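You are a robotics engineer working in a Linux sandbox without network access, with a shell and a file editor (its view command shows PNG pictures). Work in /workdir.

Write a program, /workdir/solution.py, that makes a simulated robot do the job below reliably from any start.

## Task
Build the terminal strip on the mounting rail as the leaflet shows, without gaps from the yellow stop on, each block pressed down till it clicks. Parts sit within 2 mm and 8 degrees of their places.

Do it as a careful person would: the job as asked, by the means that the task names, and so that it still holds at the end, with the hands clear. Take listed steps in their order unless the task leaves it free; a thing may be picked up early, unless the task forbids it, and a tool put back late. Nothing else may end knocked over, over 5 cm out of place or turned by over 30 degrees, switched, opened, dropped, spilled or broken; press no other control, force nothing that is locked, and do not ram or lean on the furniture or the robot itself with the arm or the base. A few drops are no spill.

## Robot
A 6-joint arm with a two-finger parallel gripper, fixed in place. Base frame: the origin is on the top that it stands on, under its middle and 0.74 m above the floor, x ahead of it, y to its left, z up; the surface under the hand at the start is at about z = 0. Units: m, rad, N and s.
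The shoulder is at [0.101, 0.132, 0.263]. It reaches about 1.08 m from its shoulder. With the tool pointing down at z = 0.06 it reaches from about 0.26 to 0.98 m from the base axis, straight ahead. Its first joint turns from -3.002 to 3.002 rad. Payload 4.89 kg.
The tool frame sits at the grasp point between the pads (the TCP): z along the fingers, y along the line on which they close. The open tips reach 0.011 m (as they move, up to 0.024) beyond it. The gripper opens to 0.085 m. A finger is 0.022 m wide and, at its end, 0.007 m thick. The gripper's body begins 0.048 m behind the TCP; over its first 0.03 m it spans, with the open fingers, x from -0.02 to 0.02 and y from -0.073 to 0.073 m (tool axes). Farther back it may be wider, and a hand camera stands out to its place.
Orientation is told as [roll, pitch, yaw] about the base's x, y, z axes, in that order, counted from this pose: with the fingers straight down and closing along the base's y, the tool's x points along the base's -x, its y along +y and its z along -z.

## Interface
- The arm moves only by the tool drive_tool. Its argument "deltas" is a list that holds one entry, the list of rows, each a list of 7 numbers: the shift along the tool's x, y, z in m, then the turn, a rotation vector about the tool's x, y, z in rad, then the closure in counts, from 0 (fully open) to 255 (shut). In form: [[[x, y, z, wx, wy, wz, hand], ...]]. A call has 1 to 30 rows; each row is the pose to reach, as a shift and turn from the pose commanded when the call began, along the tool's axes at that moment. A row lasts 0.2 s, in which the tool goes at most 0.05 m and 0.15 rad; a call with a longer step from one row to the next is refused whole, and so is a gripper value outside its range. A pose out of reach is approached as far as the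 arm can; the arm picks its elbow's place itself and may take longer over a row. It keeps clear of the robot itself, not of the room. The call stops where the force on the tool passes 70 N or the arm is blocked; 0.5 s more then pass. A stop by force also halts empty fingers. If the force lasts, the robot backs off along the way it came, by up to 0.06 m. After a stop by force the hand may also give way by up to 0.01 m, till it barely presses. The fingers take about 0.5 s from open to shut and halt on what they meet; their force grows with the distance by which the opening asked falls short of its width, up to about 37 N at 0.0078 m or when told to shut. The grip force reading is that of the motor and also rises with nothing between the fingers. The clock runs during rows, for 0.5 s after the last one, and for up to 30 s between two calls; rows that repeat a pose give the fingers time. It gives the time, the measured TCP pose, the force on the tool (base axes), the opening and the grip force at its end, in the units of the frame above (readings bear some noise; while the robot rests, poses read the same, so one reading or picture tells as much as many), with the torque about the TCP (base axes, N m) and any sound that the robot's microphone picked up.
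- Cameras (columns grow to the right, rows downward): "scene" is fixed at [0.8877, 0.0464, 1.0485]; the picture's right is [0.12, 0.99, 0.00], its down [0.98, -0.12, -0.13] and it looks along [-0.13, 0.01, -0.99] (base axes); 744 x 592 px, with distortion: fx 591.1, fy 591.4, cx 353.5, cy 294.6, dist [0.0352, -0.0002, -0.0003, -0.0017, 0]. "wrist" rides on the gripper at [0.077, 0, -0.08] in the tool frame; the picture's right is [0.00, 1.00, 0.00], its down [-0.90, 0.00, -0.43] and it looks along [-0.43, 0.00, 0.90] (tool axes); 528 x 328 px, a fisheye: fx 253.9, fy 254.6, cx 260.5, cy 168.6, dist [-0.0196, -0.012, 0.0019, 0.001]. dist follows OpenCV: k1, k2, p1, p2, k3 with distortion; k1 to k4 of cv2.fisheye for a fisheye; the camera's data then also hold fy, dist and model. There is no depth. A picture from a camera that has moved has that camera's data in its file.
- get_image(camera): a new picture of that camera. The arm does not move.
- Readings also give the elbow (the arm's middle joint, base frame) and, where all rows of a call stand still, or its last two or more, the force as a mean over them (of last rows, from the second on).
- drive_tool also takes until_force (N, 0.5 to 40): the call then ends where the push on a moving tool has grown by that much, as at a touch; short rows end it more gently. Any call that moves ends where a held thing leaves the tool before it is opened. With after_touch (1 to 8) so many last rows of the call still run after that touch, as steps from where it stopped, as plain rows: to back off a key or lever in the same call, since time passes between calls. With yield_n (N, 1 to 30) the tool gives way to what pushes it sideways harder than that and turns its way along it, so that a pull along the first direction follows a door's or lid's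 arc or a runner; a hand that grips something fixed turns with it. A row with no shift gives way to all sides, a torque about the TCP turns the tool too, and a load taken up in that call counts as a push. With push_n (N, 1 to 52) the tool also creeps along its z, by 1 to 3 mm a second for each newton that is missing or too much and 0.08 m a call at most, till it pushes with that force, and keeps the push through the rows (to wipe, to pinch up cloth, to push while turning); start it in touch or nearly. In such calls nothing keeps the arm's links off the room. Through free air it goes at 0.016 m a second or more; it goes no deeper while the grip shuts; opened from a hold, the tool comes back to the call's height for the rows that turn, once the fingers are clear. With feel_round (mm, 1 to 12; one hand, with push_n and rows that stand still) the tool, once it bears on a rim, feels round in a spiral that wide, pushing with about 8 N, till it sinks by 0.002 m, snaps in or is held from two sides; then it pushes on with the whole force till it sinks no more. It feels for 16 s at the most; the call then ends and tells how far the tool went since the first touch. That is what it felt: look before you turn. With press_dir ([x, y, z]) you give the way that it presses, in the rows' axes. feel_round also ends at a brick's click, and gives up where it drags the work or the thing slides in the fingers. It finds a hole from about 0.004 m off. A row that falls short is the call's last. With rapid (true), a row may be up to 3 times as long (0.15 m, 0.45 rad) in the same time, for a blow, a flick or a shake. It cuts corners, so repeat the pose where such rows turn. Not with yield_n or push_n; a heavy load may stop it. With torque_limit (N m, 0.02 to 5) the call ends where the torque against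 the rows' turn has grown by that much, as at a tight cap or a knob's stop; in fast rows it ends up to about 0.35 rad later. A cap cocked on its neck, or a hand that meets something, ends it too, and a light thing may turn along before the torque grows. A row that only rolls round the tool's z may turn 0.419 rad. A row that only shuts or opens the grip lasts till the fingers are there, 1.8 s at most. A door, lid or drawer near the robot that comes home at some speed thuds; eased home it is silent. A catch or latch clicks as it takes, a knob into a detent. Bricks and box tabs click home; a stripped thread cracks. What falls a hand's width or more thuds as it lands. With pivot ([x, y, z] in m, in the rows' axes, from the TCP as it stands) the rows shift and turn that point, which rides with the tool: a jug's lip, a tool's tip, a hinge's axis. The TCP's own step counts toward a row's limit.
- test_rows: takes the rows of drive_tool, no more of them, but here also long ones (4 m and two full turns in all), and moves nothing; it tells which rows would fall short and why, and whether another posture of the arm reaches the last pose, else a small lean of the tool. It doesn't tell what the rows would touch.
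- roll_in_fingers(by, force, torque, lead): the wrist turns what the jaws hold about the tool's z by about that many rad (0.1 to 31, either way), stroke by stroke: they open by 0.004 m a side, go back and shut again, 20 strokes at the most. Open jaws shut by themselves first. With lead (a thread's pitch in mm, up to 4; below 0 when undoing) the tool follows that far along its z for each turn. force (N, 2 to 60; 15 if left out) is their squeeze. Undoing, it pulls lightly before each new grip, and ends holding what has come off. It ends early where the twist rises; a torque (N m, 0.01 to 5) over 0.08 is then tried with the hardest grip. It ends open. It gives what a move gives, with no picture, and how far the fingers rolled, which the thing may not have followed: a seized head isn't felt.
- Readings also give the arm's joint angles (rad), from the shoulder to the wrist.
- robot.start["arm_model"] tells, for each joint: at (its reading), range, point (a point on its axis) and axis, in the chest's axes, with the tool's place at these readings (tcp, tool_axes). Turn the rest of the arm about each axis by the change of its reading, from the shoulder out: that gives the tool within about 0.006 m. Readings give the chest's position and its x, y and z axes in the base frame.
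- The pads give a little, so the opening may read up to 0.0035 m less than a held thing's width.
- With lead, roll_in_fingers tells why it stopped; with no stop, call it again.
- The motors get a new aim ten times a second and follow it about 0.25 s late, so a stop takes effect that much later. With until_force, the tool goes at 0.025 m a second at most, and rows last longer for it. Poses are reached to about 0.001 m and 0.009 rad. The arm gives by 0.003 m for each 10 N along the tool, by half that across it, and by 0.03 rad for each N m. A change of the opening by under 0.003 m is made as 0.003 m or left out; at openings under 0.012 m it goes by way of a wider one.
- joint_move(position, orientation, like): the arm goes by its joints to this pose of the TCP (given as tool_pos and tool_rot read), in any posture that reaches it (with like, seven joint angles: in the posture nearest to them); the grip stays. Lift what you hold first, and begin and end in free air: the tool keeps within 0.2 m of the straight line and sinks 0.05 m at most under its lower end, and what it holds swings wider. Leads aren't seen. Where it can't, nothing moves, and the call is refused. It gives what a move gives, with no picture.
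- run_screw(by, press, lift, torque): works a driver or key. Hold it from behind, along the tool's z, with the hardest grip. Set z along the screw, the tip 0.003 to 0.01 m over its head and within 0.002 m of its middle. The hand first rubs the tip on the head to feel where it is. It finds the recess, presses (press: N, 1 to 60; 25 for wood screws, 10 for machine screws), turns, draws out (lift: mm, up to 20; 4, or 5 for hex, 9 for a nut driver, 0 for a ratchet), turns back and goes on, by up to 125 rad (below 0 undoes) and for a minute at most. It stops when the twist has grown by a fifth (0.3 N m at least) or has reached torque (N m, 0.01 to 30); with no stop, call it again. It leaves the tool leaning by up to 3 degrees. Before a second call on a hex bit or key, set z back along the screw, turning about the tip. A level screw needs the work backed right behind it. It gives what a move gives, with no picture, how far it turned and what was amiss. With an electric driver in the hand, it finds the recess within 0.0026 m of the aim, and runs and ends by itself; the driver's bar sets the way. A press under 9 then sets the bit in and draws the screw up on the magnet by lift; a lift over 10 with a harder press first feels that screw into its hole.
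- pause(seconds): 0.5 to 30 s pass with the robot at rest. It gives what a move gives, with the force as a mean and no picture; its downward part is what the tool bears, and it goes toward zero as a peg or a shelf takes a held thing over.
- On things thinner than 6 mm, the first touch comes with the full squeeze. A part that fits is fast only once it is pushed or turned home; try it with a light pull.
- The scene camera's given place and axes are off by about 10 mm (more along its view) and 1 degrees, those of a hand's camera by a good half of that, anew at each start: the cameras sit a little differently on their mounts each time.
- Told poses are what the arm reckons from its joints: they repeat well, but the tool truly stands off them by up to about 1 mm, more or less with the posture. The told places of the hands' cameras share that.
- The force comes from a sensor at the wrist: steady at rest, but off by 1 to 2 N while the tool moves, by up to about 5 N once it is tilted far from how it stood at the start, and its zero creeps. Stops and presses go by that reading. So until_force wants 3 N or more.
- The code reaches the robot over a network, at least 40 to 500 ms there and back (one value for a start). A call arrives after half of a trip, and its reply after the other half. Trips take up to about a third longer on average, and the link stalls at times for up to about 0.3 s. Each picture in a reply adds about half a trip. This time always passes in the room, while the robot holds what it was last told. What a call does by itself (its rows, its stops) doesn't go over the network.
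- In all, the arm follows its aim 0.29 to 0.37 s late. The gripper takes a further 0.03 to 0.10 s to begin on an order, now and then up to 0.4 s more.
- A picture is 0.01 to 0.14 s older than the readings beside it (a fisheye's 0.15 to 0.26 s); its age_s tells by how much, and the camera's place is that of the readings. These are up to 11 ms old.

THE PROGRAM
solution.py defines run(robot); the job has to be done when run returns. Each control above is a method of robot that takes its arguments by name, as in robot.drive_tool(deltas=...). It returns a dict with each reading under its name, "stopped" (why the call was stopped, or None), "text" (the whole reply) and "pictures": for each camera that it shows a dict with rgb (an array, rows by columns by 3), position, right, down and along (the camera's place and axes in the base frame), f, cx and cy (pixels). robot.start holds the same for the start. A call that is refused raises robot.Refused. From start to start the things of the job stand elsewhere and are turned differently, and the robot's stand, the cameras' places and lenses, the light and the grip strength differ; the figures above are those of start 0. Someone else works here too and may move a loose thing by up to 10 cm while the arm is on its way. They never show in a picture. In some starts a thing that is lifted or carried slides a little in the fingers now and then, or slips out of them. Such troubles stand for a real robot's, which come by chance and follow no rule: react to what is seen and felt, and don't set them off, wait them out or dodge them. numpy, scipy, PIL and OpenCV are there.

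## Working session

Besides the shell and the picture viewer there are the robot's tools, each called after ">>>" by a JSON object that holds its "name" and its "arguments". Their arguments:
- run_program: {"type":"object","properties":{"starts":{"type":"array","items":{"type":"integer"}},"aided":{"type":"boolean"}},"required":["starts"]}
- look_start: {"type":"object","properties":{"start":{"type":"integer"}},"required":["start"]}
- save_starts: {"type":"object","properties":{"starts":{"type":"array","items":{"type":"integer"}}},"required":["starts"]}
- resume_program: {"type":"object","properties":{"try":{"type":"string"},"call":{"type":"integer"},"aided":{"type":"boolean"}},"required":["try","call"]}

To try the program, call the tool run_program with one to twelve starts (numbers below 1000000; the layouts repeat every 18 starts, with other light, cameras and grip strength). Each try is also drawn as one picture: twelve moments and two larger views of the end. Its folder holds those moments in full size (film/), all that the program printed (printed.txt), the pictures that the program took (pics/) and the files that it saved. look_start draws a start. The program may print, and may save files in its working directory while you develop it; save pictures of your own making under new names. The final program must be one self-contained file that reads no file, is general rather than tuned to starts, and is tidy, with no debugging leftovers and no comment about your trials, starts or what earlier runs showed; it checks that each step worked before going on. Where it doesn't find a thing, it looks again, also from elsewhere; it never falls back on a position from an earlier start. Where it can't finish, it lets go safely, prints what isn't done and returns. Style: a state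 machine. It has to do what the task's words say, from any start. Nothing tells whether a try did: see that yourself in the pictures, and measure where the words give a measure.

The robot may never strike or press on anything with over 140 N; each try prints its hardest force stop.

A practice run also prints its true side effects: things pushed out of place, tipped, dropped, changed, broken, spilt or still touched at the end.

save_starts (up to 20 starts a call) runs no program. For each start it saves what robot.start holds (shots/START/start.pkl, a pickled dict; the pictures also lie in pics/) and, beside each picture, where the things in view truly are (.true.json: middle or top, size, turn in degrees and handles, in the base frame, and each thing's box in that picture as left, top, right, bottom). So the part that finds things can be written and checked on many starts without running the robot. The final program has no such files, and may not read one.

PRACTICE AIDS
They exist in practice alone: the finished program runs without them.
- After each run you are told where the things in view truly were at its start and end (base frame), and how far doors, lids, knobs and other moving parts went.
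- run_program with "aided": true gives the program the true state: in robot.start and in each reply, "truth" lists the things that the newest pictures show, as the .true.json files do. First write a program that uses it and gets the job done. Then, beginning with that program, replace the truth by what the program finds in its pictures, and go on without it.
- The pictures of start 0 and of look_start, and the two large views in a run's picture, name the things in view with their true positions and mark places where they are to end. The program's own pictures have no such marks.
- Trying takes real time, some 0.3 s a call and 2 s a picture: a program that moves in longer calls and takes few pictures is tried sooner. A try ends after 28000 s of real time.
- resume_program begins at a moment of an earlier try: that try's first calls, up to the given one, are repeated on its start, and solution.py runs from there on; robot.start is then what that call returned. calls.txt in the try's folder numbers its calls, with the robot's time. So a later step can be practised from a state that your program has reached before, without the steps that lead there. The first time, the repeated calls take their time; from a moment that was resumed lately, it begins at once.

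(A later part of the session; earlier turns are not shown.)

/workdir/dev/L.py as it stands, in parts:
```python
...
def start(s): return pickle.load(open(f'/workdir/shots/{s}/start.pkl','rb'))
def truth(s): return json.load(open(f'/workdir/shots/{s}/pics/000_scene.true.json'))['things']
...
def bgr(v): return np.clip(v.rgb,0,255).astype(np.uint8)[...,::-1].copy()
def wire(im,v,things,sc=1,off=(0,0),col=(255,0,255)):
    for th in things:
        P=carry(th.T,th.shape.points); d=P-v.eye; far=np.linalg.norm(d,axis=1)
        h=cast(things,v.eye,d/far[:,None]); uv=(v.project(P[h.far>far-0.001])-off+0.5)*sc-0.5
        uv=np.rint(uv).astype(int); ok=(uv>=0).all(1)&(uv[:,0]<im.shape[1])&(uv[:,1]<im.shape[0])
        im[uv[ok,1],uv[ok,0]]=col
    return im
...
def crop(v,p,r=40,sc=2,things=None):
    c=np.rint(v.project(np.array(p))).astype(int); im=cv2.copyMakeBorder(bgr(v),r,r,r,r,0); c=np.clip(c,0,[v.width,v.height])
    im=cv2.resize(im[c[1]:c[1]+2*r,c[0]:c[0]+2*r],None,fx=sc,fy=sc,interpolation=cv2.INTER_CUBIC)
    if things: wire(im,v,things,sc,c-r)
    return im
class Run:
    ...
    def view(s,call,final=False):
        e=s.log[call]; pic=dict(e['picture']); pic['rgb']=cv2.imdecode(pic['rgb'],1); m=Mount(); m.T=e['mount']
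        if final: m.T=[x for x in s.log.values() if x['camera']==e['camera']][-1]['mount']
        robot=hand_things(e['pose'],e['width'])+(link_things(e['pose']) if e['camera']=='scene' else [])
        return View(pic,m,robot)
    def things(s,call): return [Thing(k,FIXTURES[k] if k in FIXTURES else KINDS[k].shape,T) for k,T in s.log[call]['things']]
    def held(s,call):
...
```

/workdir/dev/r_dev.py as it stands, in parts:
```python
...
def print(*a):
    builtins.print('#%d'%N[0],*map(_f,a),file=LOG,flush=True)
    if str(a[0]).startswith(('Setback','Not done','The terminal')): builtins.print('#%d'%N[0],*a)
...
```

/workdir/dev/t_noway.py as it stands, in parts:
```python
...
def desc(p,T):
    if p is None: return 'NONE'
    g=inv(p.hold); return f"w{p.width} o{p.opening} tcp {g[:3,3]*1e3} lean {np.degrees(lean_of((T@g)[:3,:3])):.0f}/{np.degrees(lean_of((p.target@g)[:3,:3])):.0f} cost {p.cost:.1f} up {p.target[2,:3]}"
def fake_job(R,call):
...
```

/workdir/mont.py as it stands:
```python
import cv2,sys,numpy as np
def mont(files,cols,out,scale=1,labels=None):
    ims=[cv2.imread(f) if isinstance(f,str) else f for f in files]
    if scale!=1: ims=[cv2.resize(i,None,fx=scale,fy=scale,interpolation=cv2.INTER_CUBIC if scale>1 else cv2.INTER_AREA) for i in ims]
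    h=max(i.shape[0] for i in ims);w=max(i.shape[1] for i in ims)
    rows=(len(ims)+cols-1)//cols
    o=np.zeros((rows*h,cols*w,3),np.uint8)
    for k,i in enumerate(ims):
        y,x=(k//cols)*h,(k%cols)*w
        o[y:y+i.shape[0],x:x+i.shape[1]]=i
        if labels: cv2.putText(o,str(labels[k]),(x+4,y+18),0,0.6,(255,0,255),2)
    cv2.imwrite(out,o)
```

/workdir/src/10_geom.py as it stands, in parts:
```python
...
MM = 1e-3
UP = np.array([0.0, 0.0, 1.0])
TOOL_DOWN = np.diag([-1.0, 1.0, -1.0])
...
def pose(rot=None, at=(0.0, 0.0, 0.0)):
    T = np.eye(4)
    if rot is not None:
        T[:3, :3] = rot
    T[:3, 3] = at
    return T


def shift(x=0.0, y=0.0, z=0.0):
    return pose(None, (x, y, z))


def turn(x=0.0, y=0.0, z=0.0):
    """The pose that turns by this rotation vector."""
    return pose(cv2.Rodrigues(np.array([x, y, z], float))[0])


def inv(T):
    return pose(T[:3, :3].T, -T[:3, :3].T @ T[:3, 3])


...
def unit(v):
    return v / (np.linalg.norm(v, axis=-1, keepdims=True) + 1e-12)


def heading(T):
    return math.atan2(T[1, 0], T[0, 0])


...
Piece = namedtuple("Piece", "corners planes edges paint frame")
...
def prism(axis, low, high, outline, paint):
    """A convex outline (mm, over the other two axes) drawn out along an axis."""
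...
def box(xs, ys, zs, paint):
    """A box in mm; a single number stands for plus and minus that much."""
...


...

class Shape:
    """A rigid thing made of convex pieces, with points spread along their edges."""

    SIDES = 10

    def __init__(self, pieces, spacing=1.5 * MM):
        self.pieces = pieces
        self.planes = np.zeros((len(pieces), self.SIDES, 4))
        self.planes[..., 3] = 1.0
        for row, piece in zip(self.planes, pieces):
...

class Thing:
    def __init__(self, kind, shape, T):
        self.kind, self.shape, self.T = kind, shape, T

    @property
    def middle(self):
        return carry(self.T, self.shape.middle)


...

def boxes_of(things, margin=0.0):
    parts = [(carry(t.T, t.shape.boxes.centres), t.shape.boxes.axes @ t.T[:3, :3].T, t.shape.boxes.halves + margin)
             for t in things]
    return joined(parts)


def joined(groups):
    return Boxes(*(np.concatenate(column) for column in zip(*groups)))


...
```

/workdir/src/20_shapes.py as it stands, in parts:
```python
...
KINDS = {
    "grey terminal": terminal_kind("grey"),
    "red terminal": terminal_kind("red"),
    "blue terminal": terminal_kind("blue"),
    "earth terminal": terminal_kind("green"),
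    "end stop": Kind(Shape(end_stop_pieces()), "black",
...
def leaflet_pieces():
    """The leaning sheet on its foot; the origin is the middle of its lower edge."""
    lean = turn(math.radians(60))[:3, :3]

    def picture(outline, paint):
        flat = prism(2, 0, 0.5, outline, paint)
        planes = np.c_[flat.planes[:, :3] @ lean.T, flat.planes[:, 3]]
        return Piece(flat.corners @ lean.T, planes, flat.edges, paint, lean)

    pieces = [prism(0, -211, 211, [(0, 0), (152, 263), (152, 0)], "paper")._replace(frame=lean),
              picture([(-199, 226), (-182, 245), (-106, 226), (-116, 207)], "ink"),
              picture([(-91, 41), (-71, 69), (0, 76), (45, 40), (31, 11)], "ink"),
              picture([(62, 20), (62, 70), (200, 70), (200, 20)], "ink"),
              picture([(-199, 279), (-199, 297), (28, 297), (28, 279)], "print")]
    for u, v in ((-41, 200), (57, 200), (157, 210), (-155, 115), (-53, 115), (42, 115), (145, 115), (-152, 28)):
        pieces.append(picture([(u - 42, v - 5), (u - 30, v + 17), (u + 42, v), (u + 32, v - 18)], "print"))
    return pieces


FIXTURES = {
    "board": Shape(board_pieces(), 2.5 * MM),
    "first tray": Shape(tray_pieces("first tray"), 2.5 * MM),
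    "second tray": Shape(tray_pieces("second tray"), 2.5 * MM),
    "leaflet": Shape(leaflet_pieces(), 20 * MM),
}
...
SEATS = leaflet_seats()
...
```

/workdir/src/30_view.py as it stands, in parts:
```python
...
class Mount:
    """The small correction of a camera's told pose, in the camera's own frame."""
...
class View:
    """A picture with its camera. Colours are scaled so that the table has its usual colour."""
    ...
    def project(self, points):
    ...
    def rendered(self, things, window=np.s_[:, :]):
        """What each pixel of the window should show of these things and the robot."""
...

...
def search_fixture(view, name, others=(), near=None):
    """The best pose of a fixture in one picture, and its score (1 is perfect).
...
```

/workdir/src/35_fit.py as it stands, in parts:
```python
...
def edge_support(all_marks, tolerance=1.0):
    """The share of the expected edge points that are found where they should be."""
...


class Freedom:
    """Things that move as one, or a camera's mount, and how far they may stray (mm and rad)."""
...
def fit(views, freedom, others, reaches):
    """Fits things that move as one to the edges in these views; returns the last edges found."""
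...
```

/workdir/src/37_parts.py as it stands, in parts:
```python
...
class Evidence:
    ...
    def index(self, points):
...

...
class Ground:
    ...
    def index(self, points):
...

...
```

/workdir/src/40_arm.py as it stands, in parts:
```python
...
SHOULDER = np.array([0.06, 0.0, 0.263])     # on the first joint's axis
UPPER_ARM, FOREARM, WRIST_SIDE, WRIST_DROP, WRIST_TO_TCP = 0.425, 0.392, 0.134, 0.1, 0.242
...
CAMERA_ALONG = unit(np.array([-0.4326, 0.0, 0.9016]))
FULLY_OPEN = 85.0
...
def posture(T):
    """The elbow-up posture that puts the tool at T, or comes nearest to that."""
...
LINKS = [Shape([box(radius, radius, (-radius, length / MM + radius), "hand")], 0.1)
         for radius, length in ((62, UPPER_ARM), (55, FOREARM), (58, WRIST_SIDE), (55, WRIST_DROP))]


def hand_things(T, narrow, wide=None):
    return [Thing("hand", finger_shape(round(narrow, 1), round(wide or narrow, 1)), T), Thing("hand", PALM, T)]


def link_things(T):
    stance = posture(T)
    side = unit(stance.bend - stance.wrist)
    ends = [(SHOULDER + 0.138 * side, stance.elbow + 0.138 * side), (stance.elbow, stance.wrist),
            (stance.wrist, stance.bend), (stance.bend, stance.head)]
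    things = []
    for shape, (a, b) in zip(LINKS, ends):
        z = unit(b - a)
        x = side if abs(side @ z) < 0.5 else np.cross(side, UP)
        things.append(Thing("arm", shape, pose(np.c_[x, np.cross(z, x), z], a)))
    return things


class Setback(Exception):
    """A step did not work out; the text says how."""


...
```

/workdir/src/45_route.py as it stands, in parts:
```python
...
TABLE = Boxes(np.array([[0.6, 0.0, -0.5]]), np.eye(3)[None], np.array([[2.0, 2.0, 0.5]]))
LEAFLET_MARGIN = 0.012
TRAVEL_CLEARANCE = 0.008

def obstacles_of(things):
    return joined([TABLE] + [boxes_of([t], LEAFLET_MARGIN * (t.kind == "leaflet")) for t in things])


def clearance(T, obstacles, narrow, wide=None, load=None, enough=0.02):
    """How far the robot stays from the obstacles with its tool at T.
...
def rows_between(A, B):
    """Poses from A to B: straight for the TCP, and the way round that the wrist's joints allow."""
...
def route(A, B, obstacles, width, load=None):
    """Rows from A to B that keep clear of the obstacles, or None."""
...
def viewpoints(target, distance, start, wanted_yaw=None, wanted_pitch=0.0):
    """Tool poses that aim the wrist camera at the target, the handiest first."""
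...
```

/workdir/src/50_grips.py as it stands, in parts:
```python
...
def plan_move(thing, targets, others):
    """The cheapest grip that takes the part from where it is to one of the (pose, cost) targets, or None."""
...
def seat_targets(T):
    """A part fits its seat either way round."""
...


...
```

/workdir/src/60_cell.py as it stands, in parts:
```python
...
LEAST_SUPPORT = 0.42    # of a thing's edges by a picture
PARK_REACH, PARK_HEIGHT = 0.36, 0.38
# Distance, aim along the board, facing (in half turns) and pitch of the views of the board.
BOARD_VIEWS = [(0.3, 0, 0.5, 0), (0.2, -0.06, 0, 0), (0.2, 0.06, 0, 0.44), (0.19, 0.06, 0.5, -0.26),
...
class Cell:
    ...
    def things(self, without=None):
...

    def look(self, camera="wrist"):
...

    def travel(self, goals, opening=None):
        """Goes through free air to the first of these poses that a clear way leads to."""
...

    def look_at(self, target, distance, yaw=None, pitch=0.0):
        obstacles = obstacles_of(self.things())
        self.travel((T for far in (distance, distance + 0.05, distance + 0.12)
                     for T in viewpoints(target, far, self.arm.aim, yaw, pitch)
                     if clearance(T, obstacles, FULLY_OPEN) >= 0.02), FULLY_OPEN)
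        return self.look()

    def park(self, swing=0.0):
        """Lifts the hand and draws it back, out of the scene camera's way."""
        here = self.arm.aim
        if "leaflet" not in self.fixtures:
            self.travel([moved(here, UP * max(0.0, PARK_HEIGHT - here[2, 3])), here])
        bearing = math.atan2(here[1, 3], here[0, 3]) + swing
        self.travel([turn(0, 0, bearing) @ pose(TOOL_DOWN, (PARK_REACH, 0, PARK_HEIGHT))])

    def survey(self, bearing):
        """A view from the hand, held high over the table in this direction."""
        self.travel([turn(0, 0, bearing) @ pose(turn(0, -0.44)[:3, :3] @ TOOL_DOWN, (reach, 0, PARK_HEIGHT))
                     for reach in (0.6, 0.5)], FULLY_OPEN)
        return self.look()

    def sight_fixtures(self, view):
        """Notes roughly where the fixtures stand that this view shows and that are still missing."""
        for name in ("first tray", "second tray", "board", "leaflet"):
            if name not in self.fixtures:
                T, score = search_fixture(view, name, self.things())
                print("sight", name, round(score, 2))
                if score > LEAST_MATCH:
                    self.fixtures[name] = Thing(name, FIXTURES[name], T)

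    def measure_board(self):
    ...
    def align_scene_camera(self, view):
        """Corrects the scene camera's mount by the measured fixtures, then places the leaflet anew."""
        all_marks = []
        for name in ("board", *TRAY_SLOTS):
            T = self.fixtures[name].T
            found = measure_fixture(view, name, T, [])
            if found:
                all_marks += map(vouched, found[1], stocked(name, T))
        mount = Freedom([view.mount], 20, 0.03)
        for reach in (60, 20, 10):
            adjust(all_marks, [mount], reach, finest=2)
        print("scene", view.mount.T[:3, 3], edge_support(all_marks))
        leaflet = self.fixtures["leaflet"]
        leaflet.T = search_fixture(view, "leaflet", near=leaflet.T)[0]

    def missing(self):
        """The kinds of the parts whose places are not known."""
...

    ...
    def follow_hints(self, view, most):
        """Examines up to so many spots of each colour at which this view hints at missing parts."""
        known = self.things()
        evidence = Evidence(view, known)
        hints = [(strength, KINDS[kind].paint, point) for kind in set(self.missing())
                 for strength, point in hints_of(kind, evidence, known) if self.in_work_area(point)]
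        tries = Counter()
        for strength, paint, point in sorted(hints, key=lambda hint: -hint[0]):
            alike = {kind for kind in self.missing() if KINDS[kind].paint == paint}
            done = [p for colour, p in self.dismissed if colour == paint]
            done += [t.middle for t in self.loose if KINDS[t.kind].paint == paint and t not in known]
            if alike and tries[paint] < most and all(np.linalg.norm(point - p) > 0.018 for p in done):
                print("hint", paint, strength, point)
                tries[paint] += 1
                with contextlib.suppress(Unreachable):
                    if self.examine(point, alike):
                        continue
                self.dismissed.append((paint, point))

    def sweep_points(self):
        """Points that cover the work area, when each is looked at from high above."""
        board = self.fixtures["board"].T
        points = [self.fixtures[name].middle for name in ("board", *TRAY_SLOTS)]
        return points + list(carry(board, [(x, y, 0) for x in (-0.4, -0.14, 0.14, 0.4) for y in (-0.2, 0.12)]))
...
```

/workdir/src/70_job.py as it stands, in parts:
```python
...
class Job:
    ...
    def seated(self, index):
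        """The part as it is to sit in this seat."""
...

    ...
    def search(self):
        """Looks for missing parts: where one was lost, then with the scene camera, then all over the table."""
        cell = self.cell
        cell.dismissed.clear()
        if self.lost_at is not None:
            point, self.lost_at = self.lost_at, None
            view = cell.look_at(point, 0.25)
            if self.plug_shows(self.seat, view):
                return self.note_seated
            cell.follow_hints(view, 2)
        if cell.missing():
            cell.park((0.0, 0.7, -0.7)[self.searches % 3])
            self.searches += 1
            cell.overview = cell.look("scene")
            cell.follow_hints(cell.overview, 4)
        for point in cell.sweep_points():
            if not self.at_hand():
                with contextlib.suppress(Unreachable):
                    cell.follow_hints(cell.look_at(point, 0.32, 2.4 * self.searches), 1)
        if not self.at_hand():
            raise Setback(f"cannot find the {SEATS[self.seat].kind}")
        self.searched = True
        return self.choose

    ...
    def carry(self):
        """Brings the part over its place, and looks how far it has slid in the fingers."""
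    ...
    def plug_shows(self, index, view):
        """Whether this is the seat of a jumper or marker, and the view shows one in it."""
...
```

View /workdir/v/a.png

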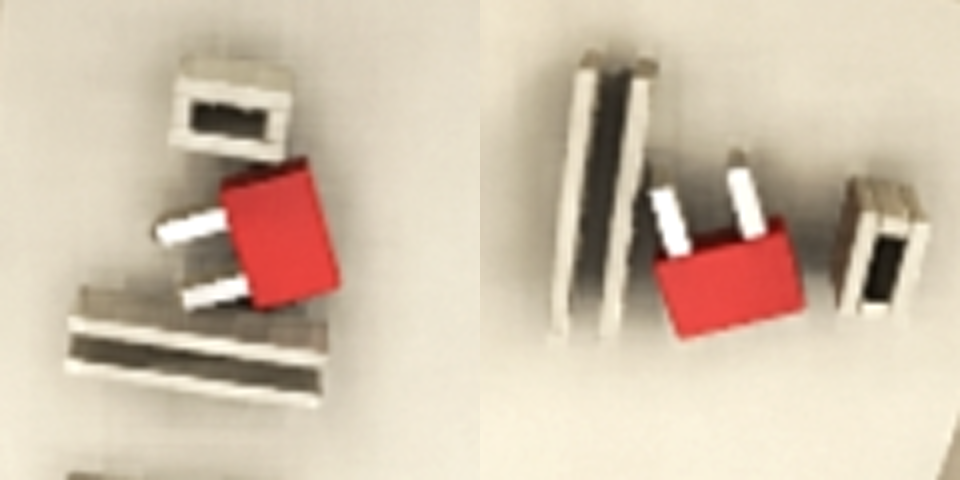

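```bash
cd /workdir; cat > dev/t.py <<'EOF'
from t_noway import *
R=Run('022_start10')
for call in (28,41):
  call=max(k for k in R.log if k<=call)
  e=R.log[call]; A=e['pose']; th=R.things(41); obs=obstacles_of(th)
  print(call,A[:3,3],posture(A).angles,posture(A).spare,clearance(A,obs,85))
  bearing=math.atan2(A[1,3],A[0,3]); 
  G=turn(0, 0, bearing) @ pose(TOOL_DOWN, (PARK_REACH, 0, PARK_HEIGHT)); print('park',posture(G).spare,clearance(G,obs,85), route(A,G,obs,85) is not None)
  for T in rows_between(A,G)[:6]: print('   ',posture(T).spare,clearance(T,obs,85))
  for far in (0.17,0.22,0.29):
    vp=viewpoints(np.array([0.177,-0.402,0.009]),far,A); print(far,len(vp),[(round(clearance(T,obs,85),3),route(A,T,obs,85) is not None) for T in vp[:6]])
for t in th[:4]: print(t.kind,t.T[:3,3],np.degrees(heading(t.T)))
print([e['pose'][:3,3] for k,e in R.log.items() if k>20])
EOF
python dev/t.py; grep -n "sight" runs/022_start10/log.txt
```

```text
28 [ 0.79 -0.3   0.17] [-0.56  0.    0.    1.01] 0.8448467431221092 0.02
park 0.32325522177209326 0.005664418536067917 True
    0.9804167118140501 0.02
    1.0936690423450641 0.02
    1.0756426122201246 0.02
    1.0665297459099121 0.02
    0.978663769460749 0.02
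    0.8955828600966222 0.02
0.17 96 [(np.float64(-0.032), False), (np.float64(-0.032), False), (np.float64(-0.032), False), (np.float64(-0.032), False), (np.float64(-0.032), False), (np.float64(-0.032), False)]
0.22 97 [(np.float64(-0.03), False), (np.float64(-0.031), False), (np.float64(-0.03), False), (np.float64(-0.031), False), (np.float64(-0.03), False), (np.float64(-0.032), False)]
0.29 100 [(np.float64(-0.026), False), (np.float64(-0.027), False), (np.float64(-0.026), False), (np.float64(-0.028), False), (np.float64(-0.026), False), (np.float64(-0.03), False)]
41 [ 0.57 -0.32  0.09] [-0.71 -0.17  0.19  0.85] 0.4097083859479471 0.02
park 0.34514650840290484 -0.009170794235897783 True
    0.46891614875540855 0.02
    0.5371473486010565 0.02
    0.5380685674526595 0.01291370424261512
    0.5050242522057888 0.004053801845440519
    0.48062323937684637 -0.006257352755669132
    0.46528715174599133 -0.008001552344271912
0.17 96 [(np.float64(-0.032), False), (np.float64(-0.032), False), (np.float64(-0.032), False), (np.float64(-0.032), False), (np.float64(-0.032), False), (np.float64(-0.032), False)]
0.22 97 [(np.float64(-0.031), False), (np.float64(-0.03), False), (np.float64(-0.031), False), (np.float64(-0.03), False), (np.float64(-0.032), False), (np.float64(-0.03), False)]
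0.29 100 [(np.float64(-0.027), False), (np.float64(-0.026), False), (np.float64(-0.028), False), (np.float64(-0.026), False), (np.float64(-0.03), False), (np.float64(-0.026), False)]
first tray [ 0.34 -0.52 -0.  ] -23.74376495634499
second tray [ 0.79 -0.34 -0.  ] -6.02467219960722
board [ 0.55 -0.41 -0.  ] -0.08670735190604663
leaflet [ 0.47 -0.17  0.  ] 4.954056801484749
[array([ 0.48, -0.5 ,  0.16]), array([ 0.44, -0.41,  0.16]), array([ 0.78, -0.4 ,  0.17]), array([ 0.79, -0.3 ,  0.17]), array([ 0.65, -0.33,  0.08]), array([ 0.65, -0.33,  0.09]), array([ 0.89, -0.29,  0.08]), array([ 0.89, -0.3 ,  0.08]), array([ 0.58, -0.34,  0.08]), array([ 0.57, -0.32,  0.09])]
1:#0 STATE sight
2:#3 sight first tray 0.78
3:#3 sight second tray 0.71
4:#3 sight board 0.78
5:#3 sight leaflet 0.72
```

View /workdir/runs/022_start10/pics/000_scene.png

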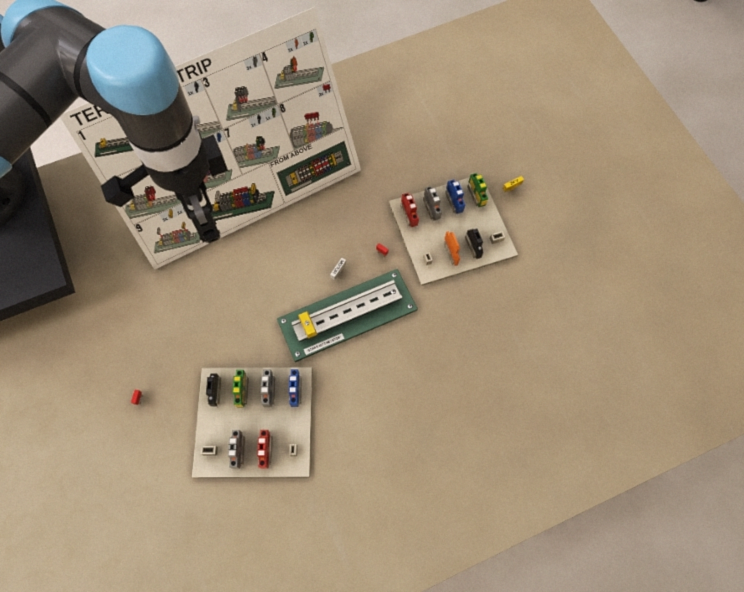

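```bash
cd /workdir; cat dev/r_leaf.py; cat > dev/t.py <<'EOF'
from L import *
out={}
ims=[]
for s in range(18):
    st=start(s); v=View(st['pictures']['scene'],Mount())
    T,sc=search_fixture(v,'leaflet')
    top=carry(T,[(x,0.152,0.263) for x in np.linspace(-0.211,0.211,43)])
    d=np.linalg.norm(top[:,:2]-SHOULDER[:2],axis=1)
    sm=[(t['name'][0],np.round(t['centre'][:2],2).tolist()) for t in truth(s) if ('jumper' in t['name'] or 'marker' in t['name']) and np.linalg.norm(t['centre'][:2])<0.5]
    print(s,'%.2f'%sc,T[:2,3],'%.0f'%np.degrees(heading(T)),'nearest top %.3f'%d.min(),top[d.argmin()][:2],sm)
    out[s]=T
pickle.dump(out,open('v/leaflets.pkl','wb'))
R=Run('022_start10'); v=R.view(3,True); th=R.things(41)
im=wire(cv2.resize(bgr(v)[:330,:420],None,fx=2,fy=2),v,[Thing('leaflet',Shape(leaflet_pieces()[:1],3*MM),th[3].T)],2)
cv2.imwrite('v/a.png',im)
EOF
python dev/t.py
```

```text
import pickle
def run(robot):
    c=Cell(robot)
    c.fixtures={k:Thing(k,FIXTURES[k],np.array(T)) for k,T in FIX.items()}
    L=c.fixtures['leaflet'].T@turn(math.radians(60))
    for k,(u,v,d) in enumerate(((131,45,0.12),(-20,45,0.12),(-152,40,0.12),(145,125,0.13))):
        p=carry(L,(u*MM,v*MM,0))
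        c.travel(T for T in viewpoints(p,d+0.03,c.arm.aim,heading(L)+np.pi/2,-0.52))
        cv2.imwrite(f'leaf{k}.png',np.clip(c.look().rgb,0,255).astype(np.uint8)[...,::-1])
FIX={'first tray': [[-0.9352783076881707, -0.3539128568572978, -0.0004206174718037691, 0.7624962053029978], [0.3539130506810875, -0.9352781681553441, -0.0005483881740063201, -0.44133950692228974], [-0.0001993127131934385, -0.0006617575759566713, 0.999999761175648, -0.0007682276988043971], [0.0, 0.0, 0.0, 1.0]], 'second tray': [[-0.8261370448158591, -0.5634691114558927, -0.0003789696903251358, 0.2476455310618591], [0.5634690482633938, -0.8261371317076215, 0.0002669513976253398, -0.4244111702523042], [-0.00046349979979117754, 7.000748015518158e-06, 0.9999998925594569, -0.0005905694940827422], [0.0, 0.0, 0.0, 1.0]], 'board': [[-0.9999975742658856, 0.0021052944743424457, 0.0006474546480338923, 0.4997415790033699], [-0.00210594880496804, -0.9999972708144815, -0.0010116042797312973, -0.3403140146543404], [0.0006453231561096547, -0.0010129653321905773, 0.9999992787293698, -0.0006250546514668618], [0.0, 0.0, 0.0, 1.0]], 'leaflet': [[-0.9998007579922428, 0.0199610700649215, 0.0, 0.3744735905824851], [-0.0199610700649215, -0.9998007579922428, 0.0, -0.591631149062543], [0.0, 0.0, 1.0, 0.0], [0.0, 0.0, 0.0, 1.0]]}
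0 0.69 [0.59 0.4 ] 59 nearest top 0.414 [0.35 0.29] [('j', [0.44, -0.2])]
1 0.74 [0.65 0.21] -150 nearest top 0.484 [ 0.54 -0.03] [('j', [0.42, 0.25])]
2 0.72 [ 0.43 -0.63] -180 nearest top 0.796 [ 0.22 -0.78] [('j', [0.38, -0.22])]
3 0.64 [0.72 0.3 ] -129 nearest top 0.646 [0.7  0.04] []
4 0.67 [0.65 0.16] -145 nearest top 0.514 [ 0.57 -0.09] []
5 0.71 [ 0.14 -0.46] 91 nearest top 0.264 [-0.01 -0.25] []
6 0.72 [0.85 0.01] -40 nearest top 0.770 [0.78 0.27] [('w', [0.42, -0.11])]
7 0.69 [ 0.68 -0.18] 2 nearest top 0.409 [ 0.47 -0.04] [('j', [0.2, -0.42])]
8 0.70 [0.66 0.11] -138 nearest top 0.569 [ 0.61 -0.15] []
9 0.71 [0.8  0.21] -134 nearest top 0.709 [ 0.77 -0.04] []
10 0.53 [ 0.68 -0.43] -178 nearest top 0.721 [ 0.47 -0.59] [('j', [0.18, -0.41])]
11 0.70 [0.67 0.11] -137 nearest top 0.578 [ 0.62 -0.15] [('j', [0.26, 0.27])]
12 0.72 [ 0.76 -0.06] 5 nearest top 0.480 [0.53 0.07] []
13 0.68 [ 0.36 -0.61] 178 nearest top 0.764 [ 0.15 -0.76] []
14 0.59 [0.75 0.18] -126 nearest top 0.693 [ 0.75 -0.08] []
15 0.71 [0.65 0.22] -137 nearest top 0.546 [ 0.6  -0.04] []
16 0.67 [0.8  0.23] -140 nearest top 0.680 [ 0.74 -0.02] [('y', [0.27, 0.28])]
17 0.70 [0.75 0.09] -37 nearest top 0.700 [0.67 0.34] [('j', [0.47, 0.13])]
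```

View /workdir/v/a.png

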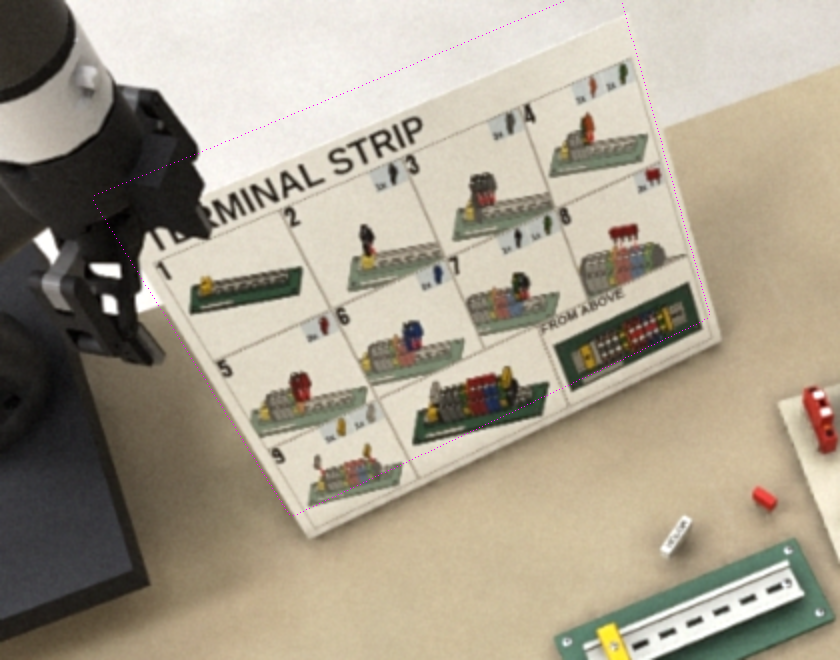

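```bash
cd /workdir; cat > dev/t_leaf.py <<'EOF'
from L import *
ims=[]
for name in ('022_start10','022_start6','022_start7','022_start8','020_start1','020_start12','019_start13','018_start5'):
    R=Run(name); k=[k for k,e in R.log.items() if e['camera']=='scene'][0]; v=R.view(k,True); th=R.things(max(R.log))
    L=[t for t in th if t.kind=='leaflet'][0]
    if len(sys.argv)>1:
        T0=L.T.copy(); L.T=search_fixture(v,'leaflet',near=L.T)[0]; T1=L.T.copy()
        m=fit([v],Freedom([L],(20,20,0.01),(1e-4,1e-4,0.05)),[t for t in th[:4] if t is not L],(10,6,4,2.5,1.5)); print(name,(inv(T1)@L.T)[:3,3]*1e3,np.degrees(heading(inv(T1)@L.T)),edge_support(m),len(m[0].weights))
    ims.append(crop(v,L.middle,190,1,[Thing('leaflet',Shape(leaflet_pieces()[:4],6*MM),L.T)]))
cv2.imwrite('v/a.png',np.vstack([np.hstack(ims[:4]),np.hstack(ims[4:])]))
EOF
python dev/t_leaf.py; ls runs/*/leaf*.png
```

```text
runs/014_start13/leaf0.png
runs/014_start13/leaf1.png
runs/014_start13/leaf2.png
runs/014_start13/leaf3.png
```

View /workdir/v/a.png

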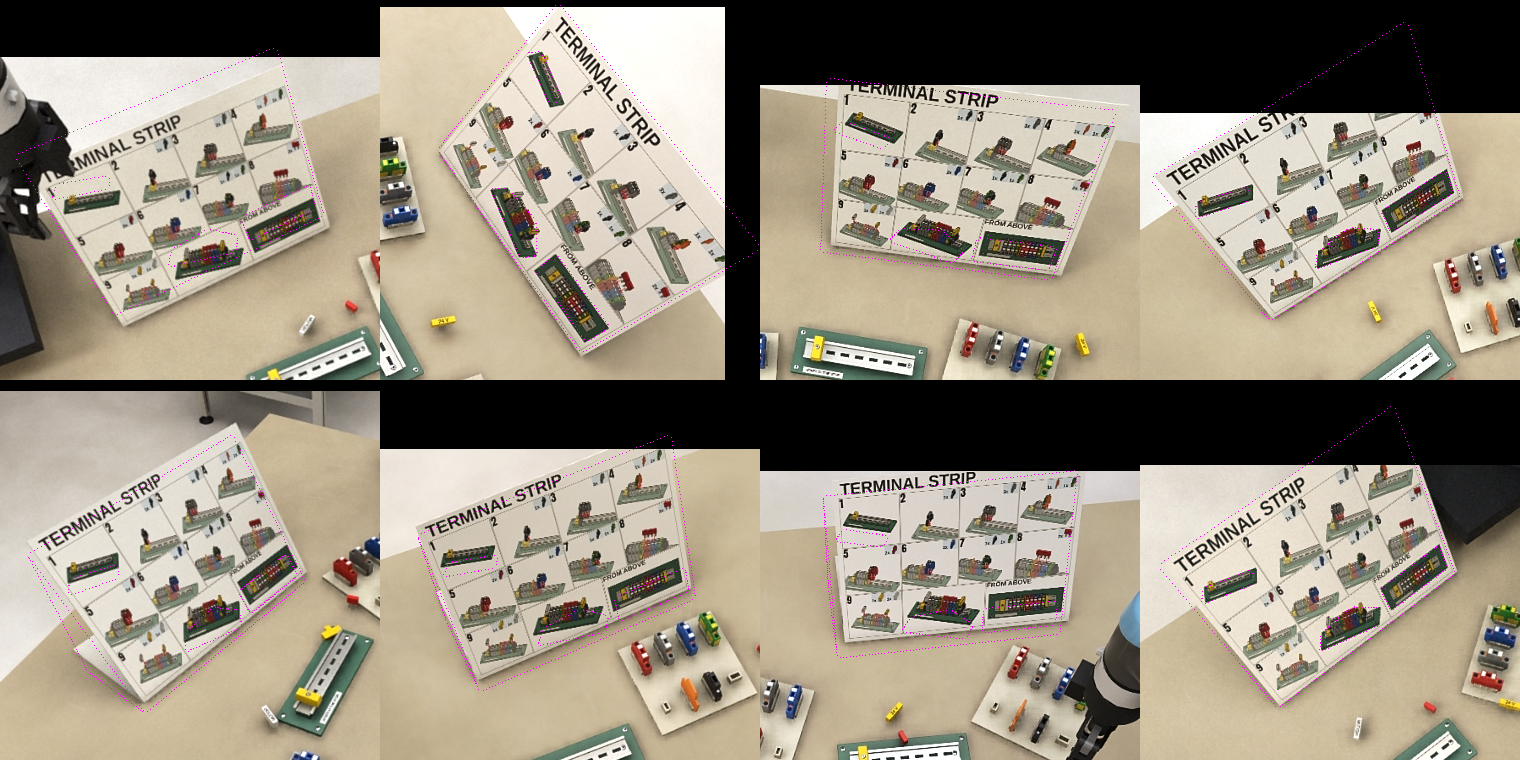

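```bash
cd /workdir; python dev/t_leaf.py fit; cat > dev/t.py <<'EOF'
from L import *
# rectified sheet from several runs after the edge fit
ims=[]
for name in ('022_start10','022_start6','020_start1','019_start13'):
    R=Run(name); k=[k for k,e in R.log.items() if e['camera']=='scene'][0]; v=R.view(k,True); th=R.things(max(R.log))
    L=[t for t in th if t.kind=='leaflet'][0]
    fit([v],Freedom([L],(20,20,0.01),(1e-4,1e-4,0.05)),[],(10,6,4,2.5,1.5))
    u,w=np.meshgrid(np.arange(-240,240),np.arange(330,-30,-1))
    P=carry(L.T@turn(math.radians(60)),np.stack([u,w,0*u],-1)*MM)
    im=cv2.remap(bgr(v),v.project(P).astype(np.float32),None,cv2.INTER_CUBIC)
    cv2.rectangle(im,(240-211,330-304),(240+211,330),(255,0,255),1); cv2.rectangle(im,(240+62,330-70),(240+200,330-20),(255,0,255),1)
    ims.append(im)
cv2.imwrite('v/b.png',np.vstack([np.hstack(ims[:2]),np.hstack(ims[2:])]))
EOF
python dev/t.py
```

```text
022_start10 [-0.26  0.67  0.  ] -0.38352783110045485 0.45012993069526247 299
022_start6 [-0.93 -1.5   0.  ] 0.11428368548050719 0.47782846535548995 180
022_start7 [-3.02  1.05  0.  ] 0.7794579125045306 0.539219375736096 246
022_start8 [ 1.6  -1.07  0.  ] 0.3953813145959616 0.49760895060472754 159
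020_start1 [1.87 3.42 0.  ] -0.19956863397739863 0.47048884596750795 338
020_start12 [-2.   -2.15 -0.  ] 0.2949508551440828 0.5428255218693498 263
019_start13 [ 2.84 -0.34  0.  ] -0.2605141158770533 0.6058394048543292 291
018_start5 [3.15 0.18 0.  ] 1.0220017307993938 0.5270311661776955 263
```

View /workdir/v/b.png

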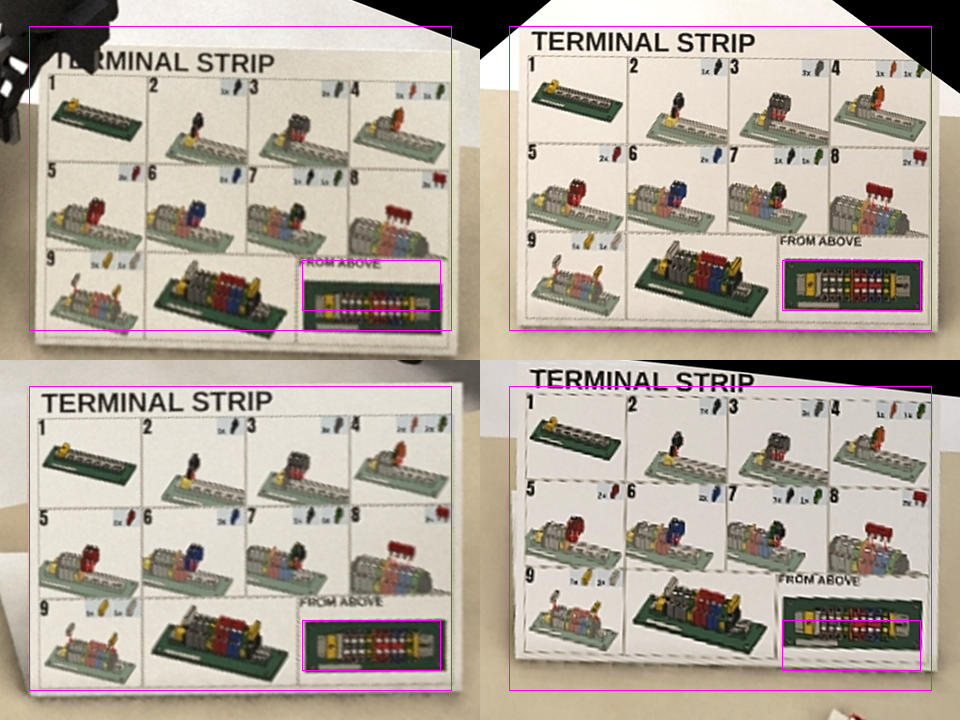

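```bash
cd /workdir; cat > dev/ed.py <<'EOF'
def sub(f,a,b):
    f='/workdir/src/'+[x for x in __import__('os').listdir('/workdir/src') if x.startswith(str(f))][0]
    s=open(f).read(); assert s.count(a)==1,(f,a,s.count(a)); open(f,'w').write(s.replace(a,b))
EOF
python - <<'EOF'
import sys; sys.path.insert(0,'dev')
from ed import sub
sub(20,'''    def picture(outline, paint):
        flat = prism(2, 0, 0.5, outline, paint)
''','''    def picture(outline, paint, depth=(0, 0.5)):
        flat = prism(2, *depth, outline, paint)
''')
sub(20,'''    pieces = [prism(0, -211, 211, [(0, 0), (152, 263), (152, 0)], "paper")._replace(frame=lean),
''','''    pieces = [picture([(-202, 0), (-202, 306), (220, 306), (220, 0)], "paper", (-3, 0)),
              box((-202, 220), (3, 155), (0, 3), "paper"),
''')
sub(20,'''the origin is the middle of its lower edge."""''','''the origin is on its lower edge."""''')
sub(10,'''class Thing:
    def __init__(self, kind, shape, T):
        self.kind, self.shape, self.T = kind, shape, T
''','''class Thing:
    """A shape at a pose. The margin is the room left round it because that pose is uncertain."""

    def __init__(self, kind, shape, T, margin=0.0):
        self.kind, self.shape, self.T, self.margin = kind, shape, T, margin
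''')
sub(10,'''


def boxes_of(things, margin=0.0):
    parts = [(carry(t.T, t.shape.boxes.centres), t.shape.boxes.axes @ t.T[:3, :3].T, t.shape.boxes.halves + margin)
             for t in things]
    return joined(parts)
''','''

def boxes_of(things):
    return joined([(carry(t.T, t.shape.boxes.centres), t.shape.boxes.axes @ t.T[:3, :3].T,
                    t.shape.boxes.halves + t.margin) for t in things])
''')
sub(45,'''LEAFLET_MARGIN = 0.012
''','')
sub(45,'''    return joined([TABLE] + [boxes_of([t], LEAFLET_MARGIN * (t.kind == "leaflet")) for t in things])''','''    return joined([TABLE] + [boxes_of([t]) for t in things])''')
sub(60,'''PARK_REACH, PARK_HEIGHT = 0.36, 0.38
''','''PARK_HEIGHT = 0.38
ROUGH_MARGIN, FINE_MARGIN = 0.022, 0.008    # round the leaflet, before and after the scene camera is aligned
''')
sub(60,'''                    self.fixtures[name] = Thing(name, FIXTURES[name], T)
''','''                    self.fixtures[name] = Thing(name, FIXTURES[name], T, ROUGH_MARGIN * (name == "leaflet"))
''')
sub(60,'''        leaflet.T = search_fixture(view, "leaflet", near=leaflet.T)[0]
''','''        leaflet.T, leaflet.margin = search_fixture(view, "leaflet", near=leaflet.T)[0], FINE_MARGIN
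''')
sub(60,'''        self.travel([turn(0, 0, bearing) @ pose(TOOL_DOWN, (PARK_REACH, 0, PARK_HEIGHT))])
''','''        self.travel(turn(0, 0, bearing * share) @ pose(TOOL_DOWN, (reach, 0, PARK_HEIGHT + rise))
                    for share in (1, 0.5, 0) for reach in (0.36, 0.5) for rise in (0, 0.06))
''')
sub(60,'''        obstacles = obstacles_of(self.things())
        self.travel((T for far in (distance, distance + 0.05, distance + 0.12)
                     for T in viewpoints(target, far, self.arm.aim, yaw, pitch)
                     if clearance(T, obstacles, FULLY_OPEN) >= 0.02), FULLY_OPEN)
        return self.look()
''','''        return self.look_from(T for far in (distance, distance + 0.05, distance + 0.12)
                              for T in viewpoints(target, far, self.arm.aim, yaw, pitch))
''')
sub(60,'''    def look_at(self, target, distance, yaw=None, pitch=0.0):
''','''    def look_from(self, poses):
        """A view from the first of these poses that leaves the hand good room."""
        obstacles = obstacles_of(self.things())
        self.travel((T for T in poses if clearance(T, obstacles, FULLY_OPEN) > 0.015), FULLY_OPEN)
        return self.look()

    def look_at(self, target, distance, yaw=None, pitch=0.0):
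''')
sub(60,'''        self.travel([turn(0, 0, bearing) @ pose(turn(0, -0.44)[:3, :3] @ TOOL_DOWN, (reach, 0, PARK_HEIGHT))
                     for reach in (0.6, 0.5)], FULLY_OPEN)
        return self.look()
''','''        return self.look_from(turn(0, 0, bearing) @ pose(turn(0, -0.44)[:3, :3] @ TOOL_DOWN, (reach, 0, PARK_HEIGHT))
                              for reach in (0.6, 0.5))
''')
sub(60,'''        obstacles = obstacles_of(self.things())
        self.travel(sorted((T for T in viewpoints(point, 0.17, self.arm.aim)
                            if clearance(T, obstacles, FULLY_OPEN) >= 0.02),
                           key=lambda T: max(0.82, -before @ T[:3, :3] @ CAMERA_ALONG)))
        views = [first, self.look()]
''','''        views = [first, self.look_from(T for far in (0.17, 0.22, 0.29) for T in sorted(
            viewpoints(point, far, self.arm.aim), key=lambda T: max(0.82, -before @ T[:3, :3] @ CAMERA_ALONG)))]
''')
sub(70,'''            view = cell.look_at(point, 0.25)
            if self.plug_shows(self.seat, view):
                return self.note_seated
            cell.follow_hints(view, 2)
        if cell.missing():
            cell.park((0.0, 0.7, -0.7)[self.searches % 3])
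''','''            with contextlib.suppress(Unreachable):
                view = cell.look_at(point, 0.25)
                if self.plug_shows(self.seat, view):
                    return self.note_seated
                cell.follow_hints(view, 2)
        if cell.missing():
            with contextlib.suppress(Unreachable):
                cell.park((0.0, 0.7, -0.7)[self.searches % 3])
''')
sub(40,'''((62, UPPER_ARM), (55, FOREARM), (58, WRIST_SIDE), (55, WRIST_DROP))''','''((60, UPPER_ARM), (55, FOREARM), (58, WRIST_SIDE), (55, WRIST_DROP))''')
EOF
sed -i 's/def things(s,call): return \[Thing(k,FIXTURES\[k\] if k in FIXTURES else KINDS\[k\].shape,T)/def things(s,call): return [Thing(k,FIXTURES[k] if k in FIXTURES else KINDS[k].shape,T,FINE_MARGIN*(k=="leaflet"))/' dev/L.py
cat > dev/t.py <<'EOF'
from t_noway import *
R=Run('022_start10'); j=fake_job(R,41); c=j.cell
A=R.log[28]['pose']; th=R.things(41); obs=obstacles_of(th)
for far in (0.17,0.22,0.29):
    vp=viewpoints(np.array([0.177,-0.402,0.009]),far,A); ok=[T for T in vp if clearance(T,obs,85)>0.015]; print(far,len(vp),len(ok),[(round(posture(T).angles[0],2),route(A,T,obs,85) is not None) for T in ok[:4]])
for yaw in range(0,180,20):
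    part=Thing('jumper',KINDS['jumper'].shape,shift(0.18,-0.407)@turn(0,0,np.radians(yaw)))
    p=plan_move(part,seat_targets(j.seated(12).T),th); print(yaw,desc(p,part.T),p and round(posture(part.T@inv(p.hold)).angles[0],2))
for t in c.loose:
    k=[i for i,s in enumerate(SEATS) if s.kind==t.kind][0]
    p=plan_move(t,seat_targets(j.seated(k).T),c.things(without=t))
    if p is None or p.cost>2.5: print(t.kind,desc(p,t.T))
for s in range(18):
    v=View(start(s)['pictures']['scene'],Mount()); T,sc=search_fixture(v,'leaflet'); print('%.2f'%sc,end=' ')
EOF
python dev/t.py
```

```text
0.17 96 2 [(np.float64(-1.25), True), (np.float64(-1.24), True)]
0.22 97 6 [(np.float64(-1.18), True), (np.float64(-1.14), True), (np.float64(-1.15), True), (np.float64(-1.18), True)]
0.29 100 13 [(np.float64(-1.28), True), (np.float64(-1.24), True), (np.float64(-1.24), True), (np.float64(-1.25), True)]
0 w7.8 o19.8 tcp [ 7.05  0.   33.  ] lean 30/30 cost 3.0 up [0. 0. 1.] -1.31
20 w7.8 o19.8 tcp [ 7.05  0.   33.  ] lean 30/30 cost 3.0 up [0. 0. 1.] -1.3
40 NONE None
60 NONE None
80 w21.8 o33.8 tcp [  0.   -12.18  50.2 ] lean 45/45 cost 10.3 up [-0. -0.  1.] -1.23
100 w21.8 o33.8 tcp [ 0.   -7.   33.25] lean 30/30 cost 4.6 up [-0. -0.  1.] -1.3
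120 NONE None
140 NONE None
160 w7.8 o19.8 tcp [-23.25   0.    44.3 ] lean 45/45 cost 7.7 up [0. 0. 1.] -1.24
end stop w28 o40 tcp [ 5.18  0.   54.94] lean 15/15 cost 2.5 up [0. 0. 1.]
grey terminal w28.4 o40.4 tcp [ 6.76  0.   60.78] lean 30/30 cost 3.5 up [0. 0. 1.]
0.72 0.74 0.73 0.58 0.67 0.71 0.70 0.70 0.68 0.72 0.53 0.70 0.73 0.64 0.59 0.73 0.67 0.69 
```

```bash
cd /workdir; python - <<'EOF'
import sys; sys.path.insert(0,'dev')
from ed import sub
sub(10,'''class Shape:
''','''def turned(piece, T):
    rot = T[:3, :3]
    planes = np.c_[piece.planes[:, :3] @ rot.T, piece.planes[:, 3]]
    return Piece(piece.corners @ rot.T, planes, piece.edges, piece.paint, rot @ piece.frame)


def rod(radius, zs, paint):
    """An eight-sided rod along z, made of four boxes."""
    return [turned(box(radius, radius * math.tan(math.pi / 8), zs, paint), turn(z=k * math.pi / 4)) for k in range(4)]


class Shape:
''')
sub(20,'''    lean = turn(math.radians(60))[:3, :3]

''','')
sub(20,'''        flat = prism(2, *depth, outline, paint)
        planes = np.c_[flat.planes[:, :3] @ lean.T, flat.planes[:, 3]]
        return Piece(flat.corners @ lean.T, planes, flat.edges, paint, lean)
''','''        return turned(prism(2, *depth, outline, paint), turn(math.radians(60)))
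''')
s=open('src/40_arm.py').read()
a=s.index('LINKS = '); b=s.index('def hand_things')
s=s[:a]+'''# The shoulder, the upper arm, the elbow, the forearm and the two links of the wrist: radius and extent (mm).
LINKS = [Shape(rod(radius, extent, "hand"), 0.1) for radius, extent in (
    (60, (0, 215)), (54, (0, 425)), (60, (-45, 210)), (48, (0, 392)), (50, (-60, 185)), (50, (-55, 150)))]


'''+s[b:]
a=s.index('def link_things'); b=s.index('class Setback')
s=s[:a]+'''def link_things(T):
    stance = posture(T)
    side = unit(stance.bend - stance.wrist)
    starts = (SHOULDER, SHOULDER + 0.138 * side, stance.elbow, stance.elbow, stance.wrist, stance.bend)
    ways = (side, stance.elbow - SHOULDER, side, stance.wrist - stance.elbow, side, stance.head - stance.bend)
    things = []
    for shape, start, z in zip(LINKS, starts, map(unit, ways)):
        x = side if abs(side @ z) < 0.5 else np.cross(side, UP)
        things.append(Thing("arm", shape, pose(np.c_[x, np.cross(z, x), z], start)))
    return things


'''+s[b:]
open('src/40_arm.py','w').write(s)
EOF
python dev/t.py; cat > dev/t2.py <<'EOF'
from L import *
ims=[]
for s in (10,3):
    st=start(s); v=View(st['pictures']['scene'],Mount())
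    T=pose(Rotation.from_euler("xyz", st["tool_rot"]).as_matrix() @ TOOL_DOWN, st["tool_pos"])
    th=link_things(T)+hand_things(T,85); h=v.rendered(th); im=bgr(v); m=(h.thing>=0).astype(np.uint8)
    im[cv2.morphologyEx(m,cv2.MORPH_GRADIENT,np.ones((2,2),np.uint8))>0]=(255,0,255); ims.append(cv2.resize(im,None,fx=0.9*592/im.shape[0],fy=0.9*592/im.shape[0]))
cv2.imwrite('v/a.png',np.hstack(ims))
EOF
python dev/t2.py
```

```text
0.17 96 7 [(np.float64(-1.25), True), (np.float64(-1.24), True), (np.float64(-1.26), True), (np.float64(-1.29), True)]
0.22 97 9 [(np.float64(-1.18), True), (np.float64(-1.14), True), (np.float64(-1.15), True), (np.float64(-1.18), True)]
0.29 100 15 [(np.float64(-1.28), True), (np.float64(-1.24), True), (np.float64(-1.24), True), (np.float64(-1.25), True)]
0 w7.8 o19.8 tcp [ 7.05  0.   33.  ] lean 30/30 cost 3.0 up [0. 0. 1.] -1.31
20 w7.8 o19.8 tcp [ 7.05  0.   33.  ] lean 30/30 cost 3.0 up [0. 0. 1.] -1.3
40 NONE None
60 w21.8 o33.8 tcp [ 0.   -7.   33.25] lean 30/30 cost 4.6 up [-0. -0.  1.] -1.37
80 w21.8 o33.8 tcp [ 0.   -7.   33.25] lean 30/30 cost 4.6 up [-0. -0.  1.] -1.32
100 w21.8 o33.8 tcp [ 0.   -7.   33.25] lean 30/30 cost 4.6 up [-0. -0.  1.] -1.3
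120 NONE None
140 w7.8 o19.8 tcp [-15.12   0.    41.83] lean 45/45 cost 5.6 up [0. 0. 1.] -1.34
160 w7.8 o19.8 tcp [-6.85  0.   33.  ] lean 30/30 cost 3.0 up [-0. -0.  1.] -1.35
0.72 0.74 0.73 0.58 0.67 0.71 0.70 0.70 0.68 0.72 0.53 0.70 0.73 0.64 0.59 0.73 0.67 0.69 
```

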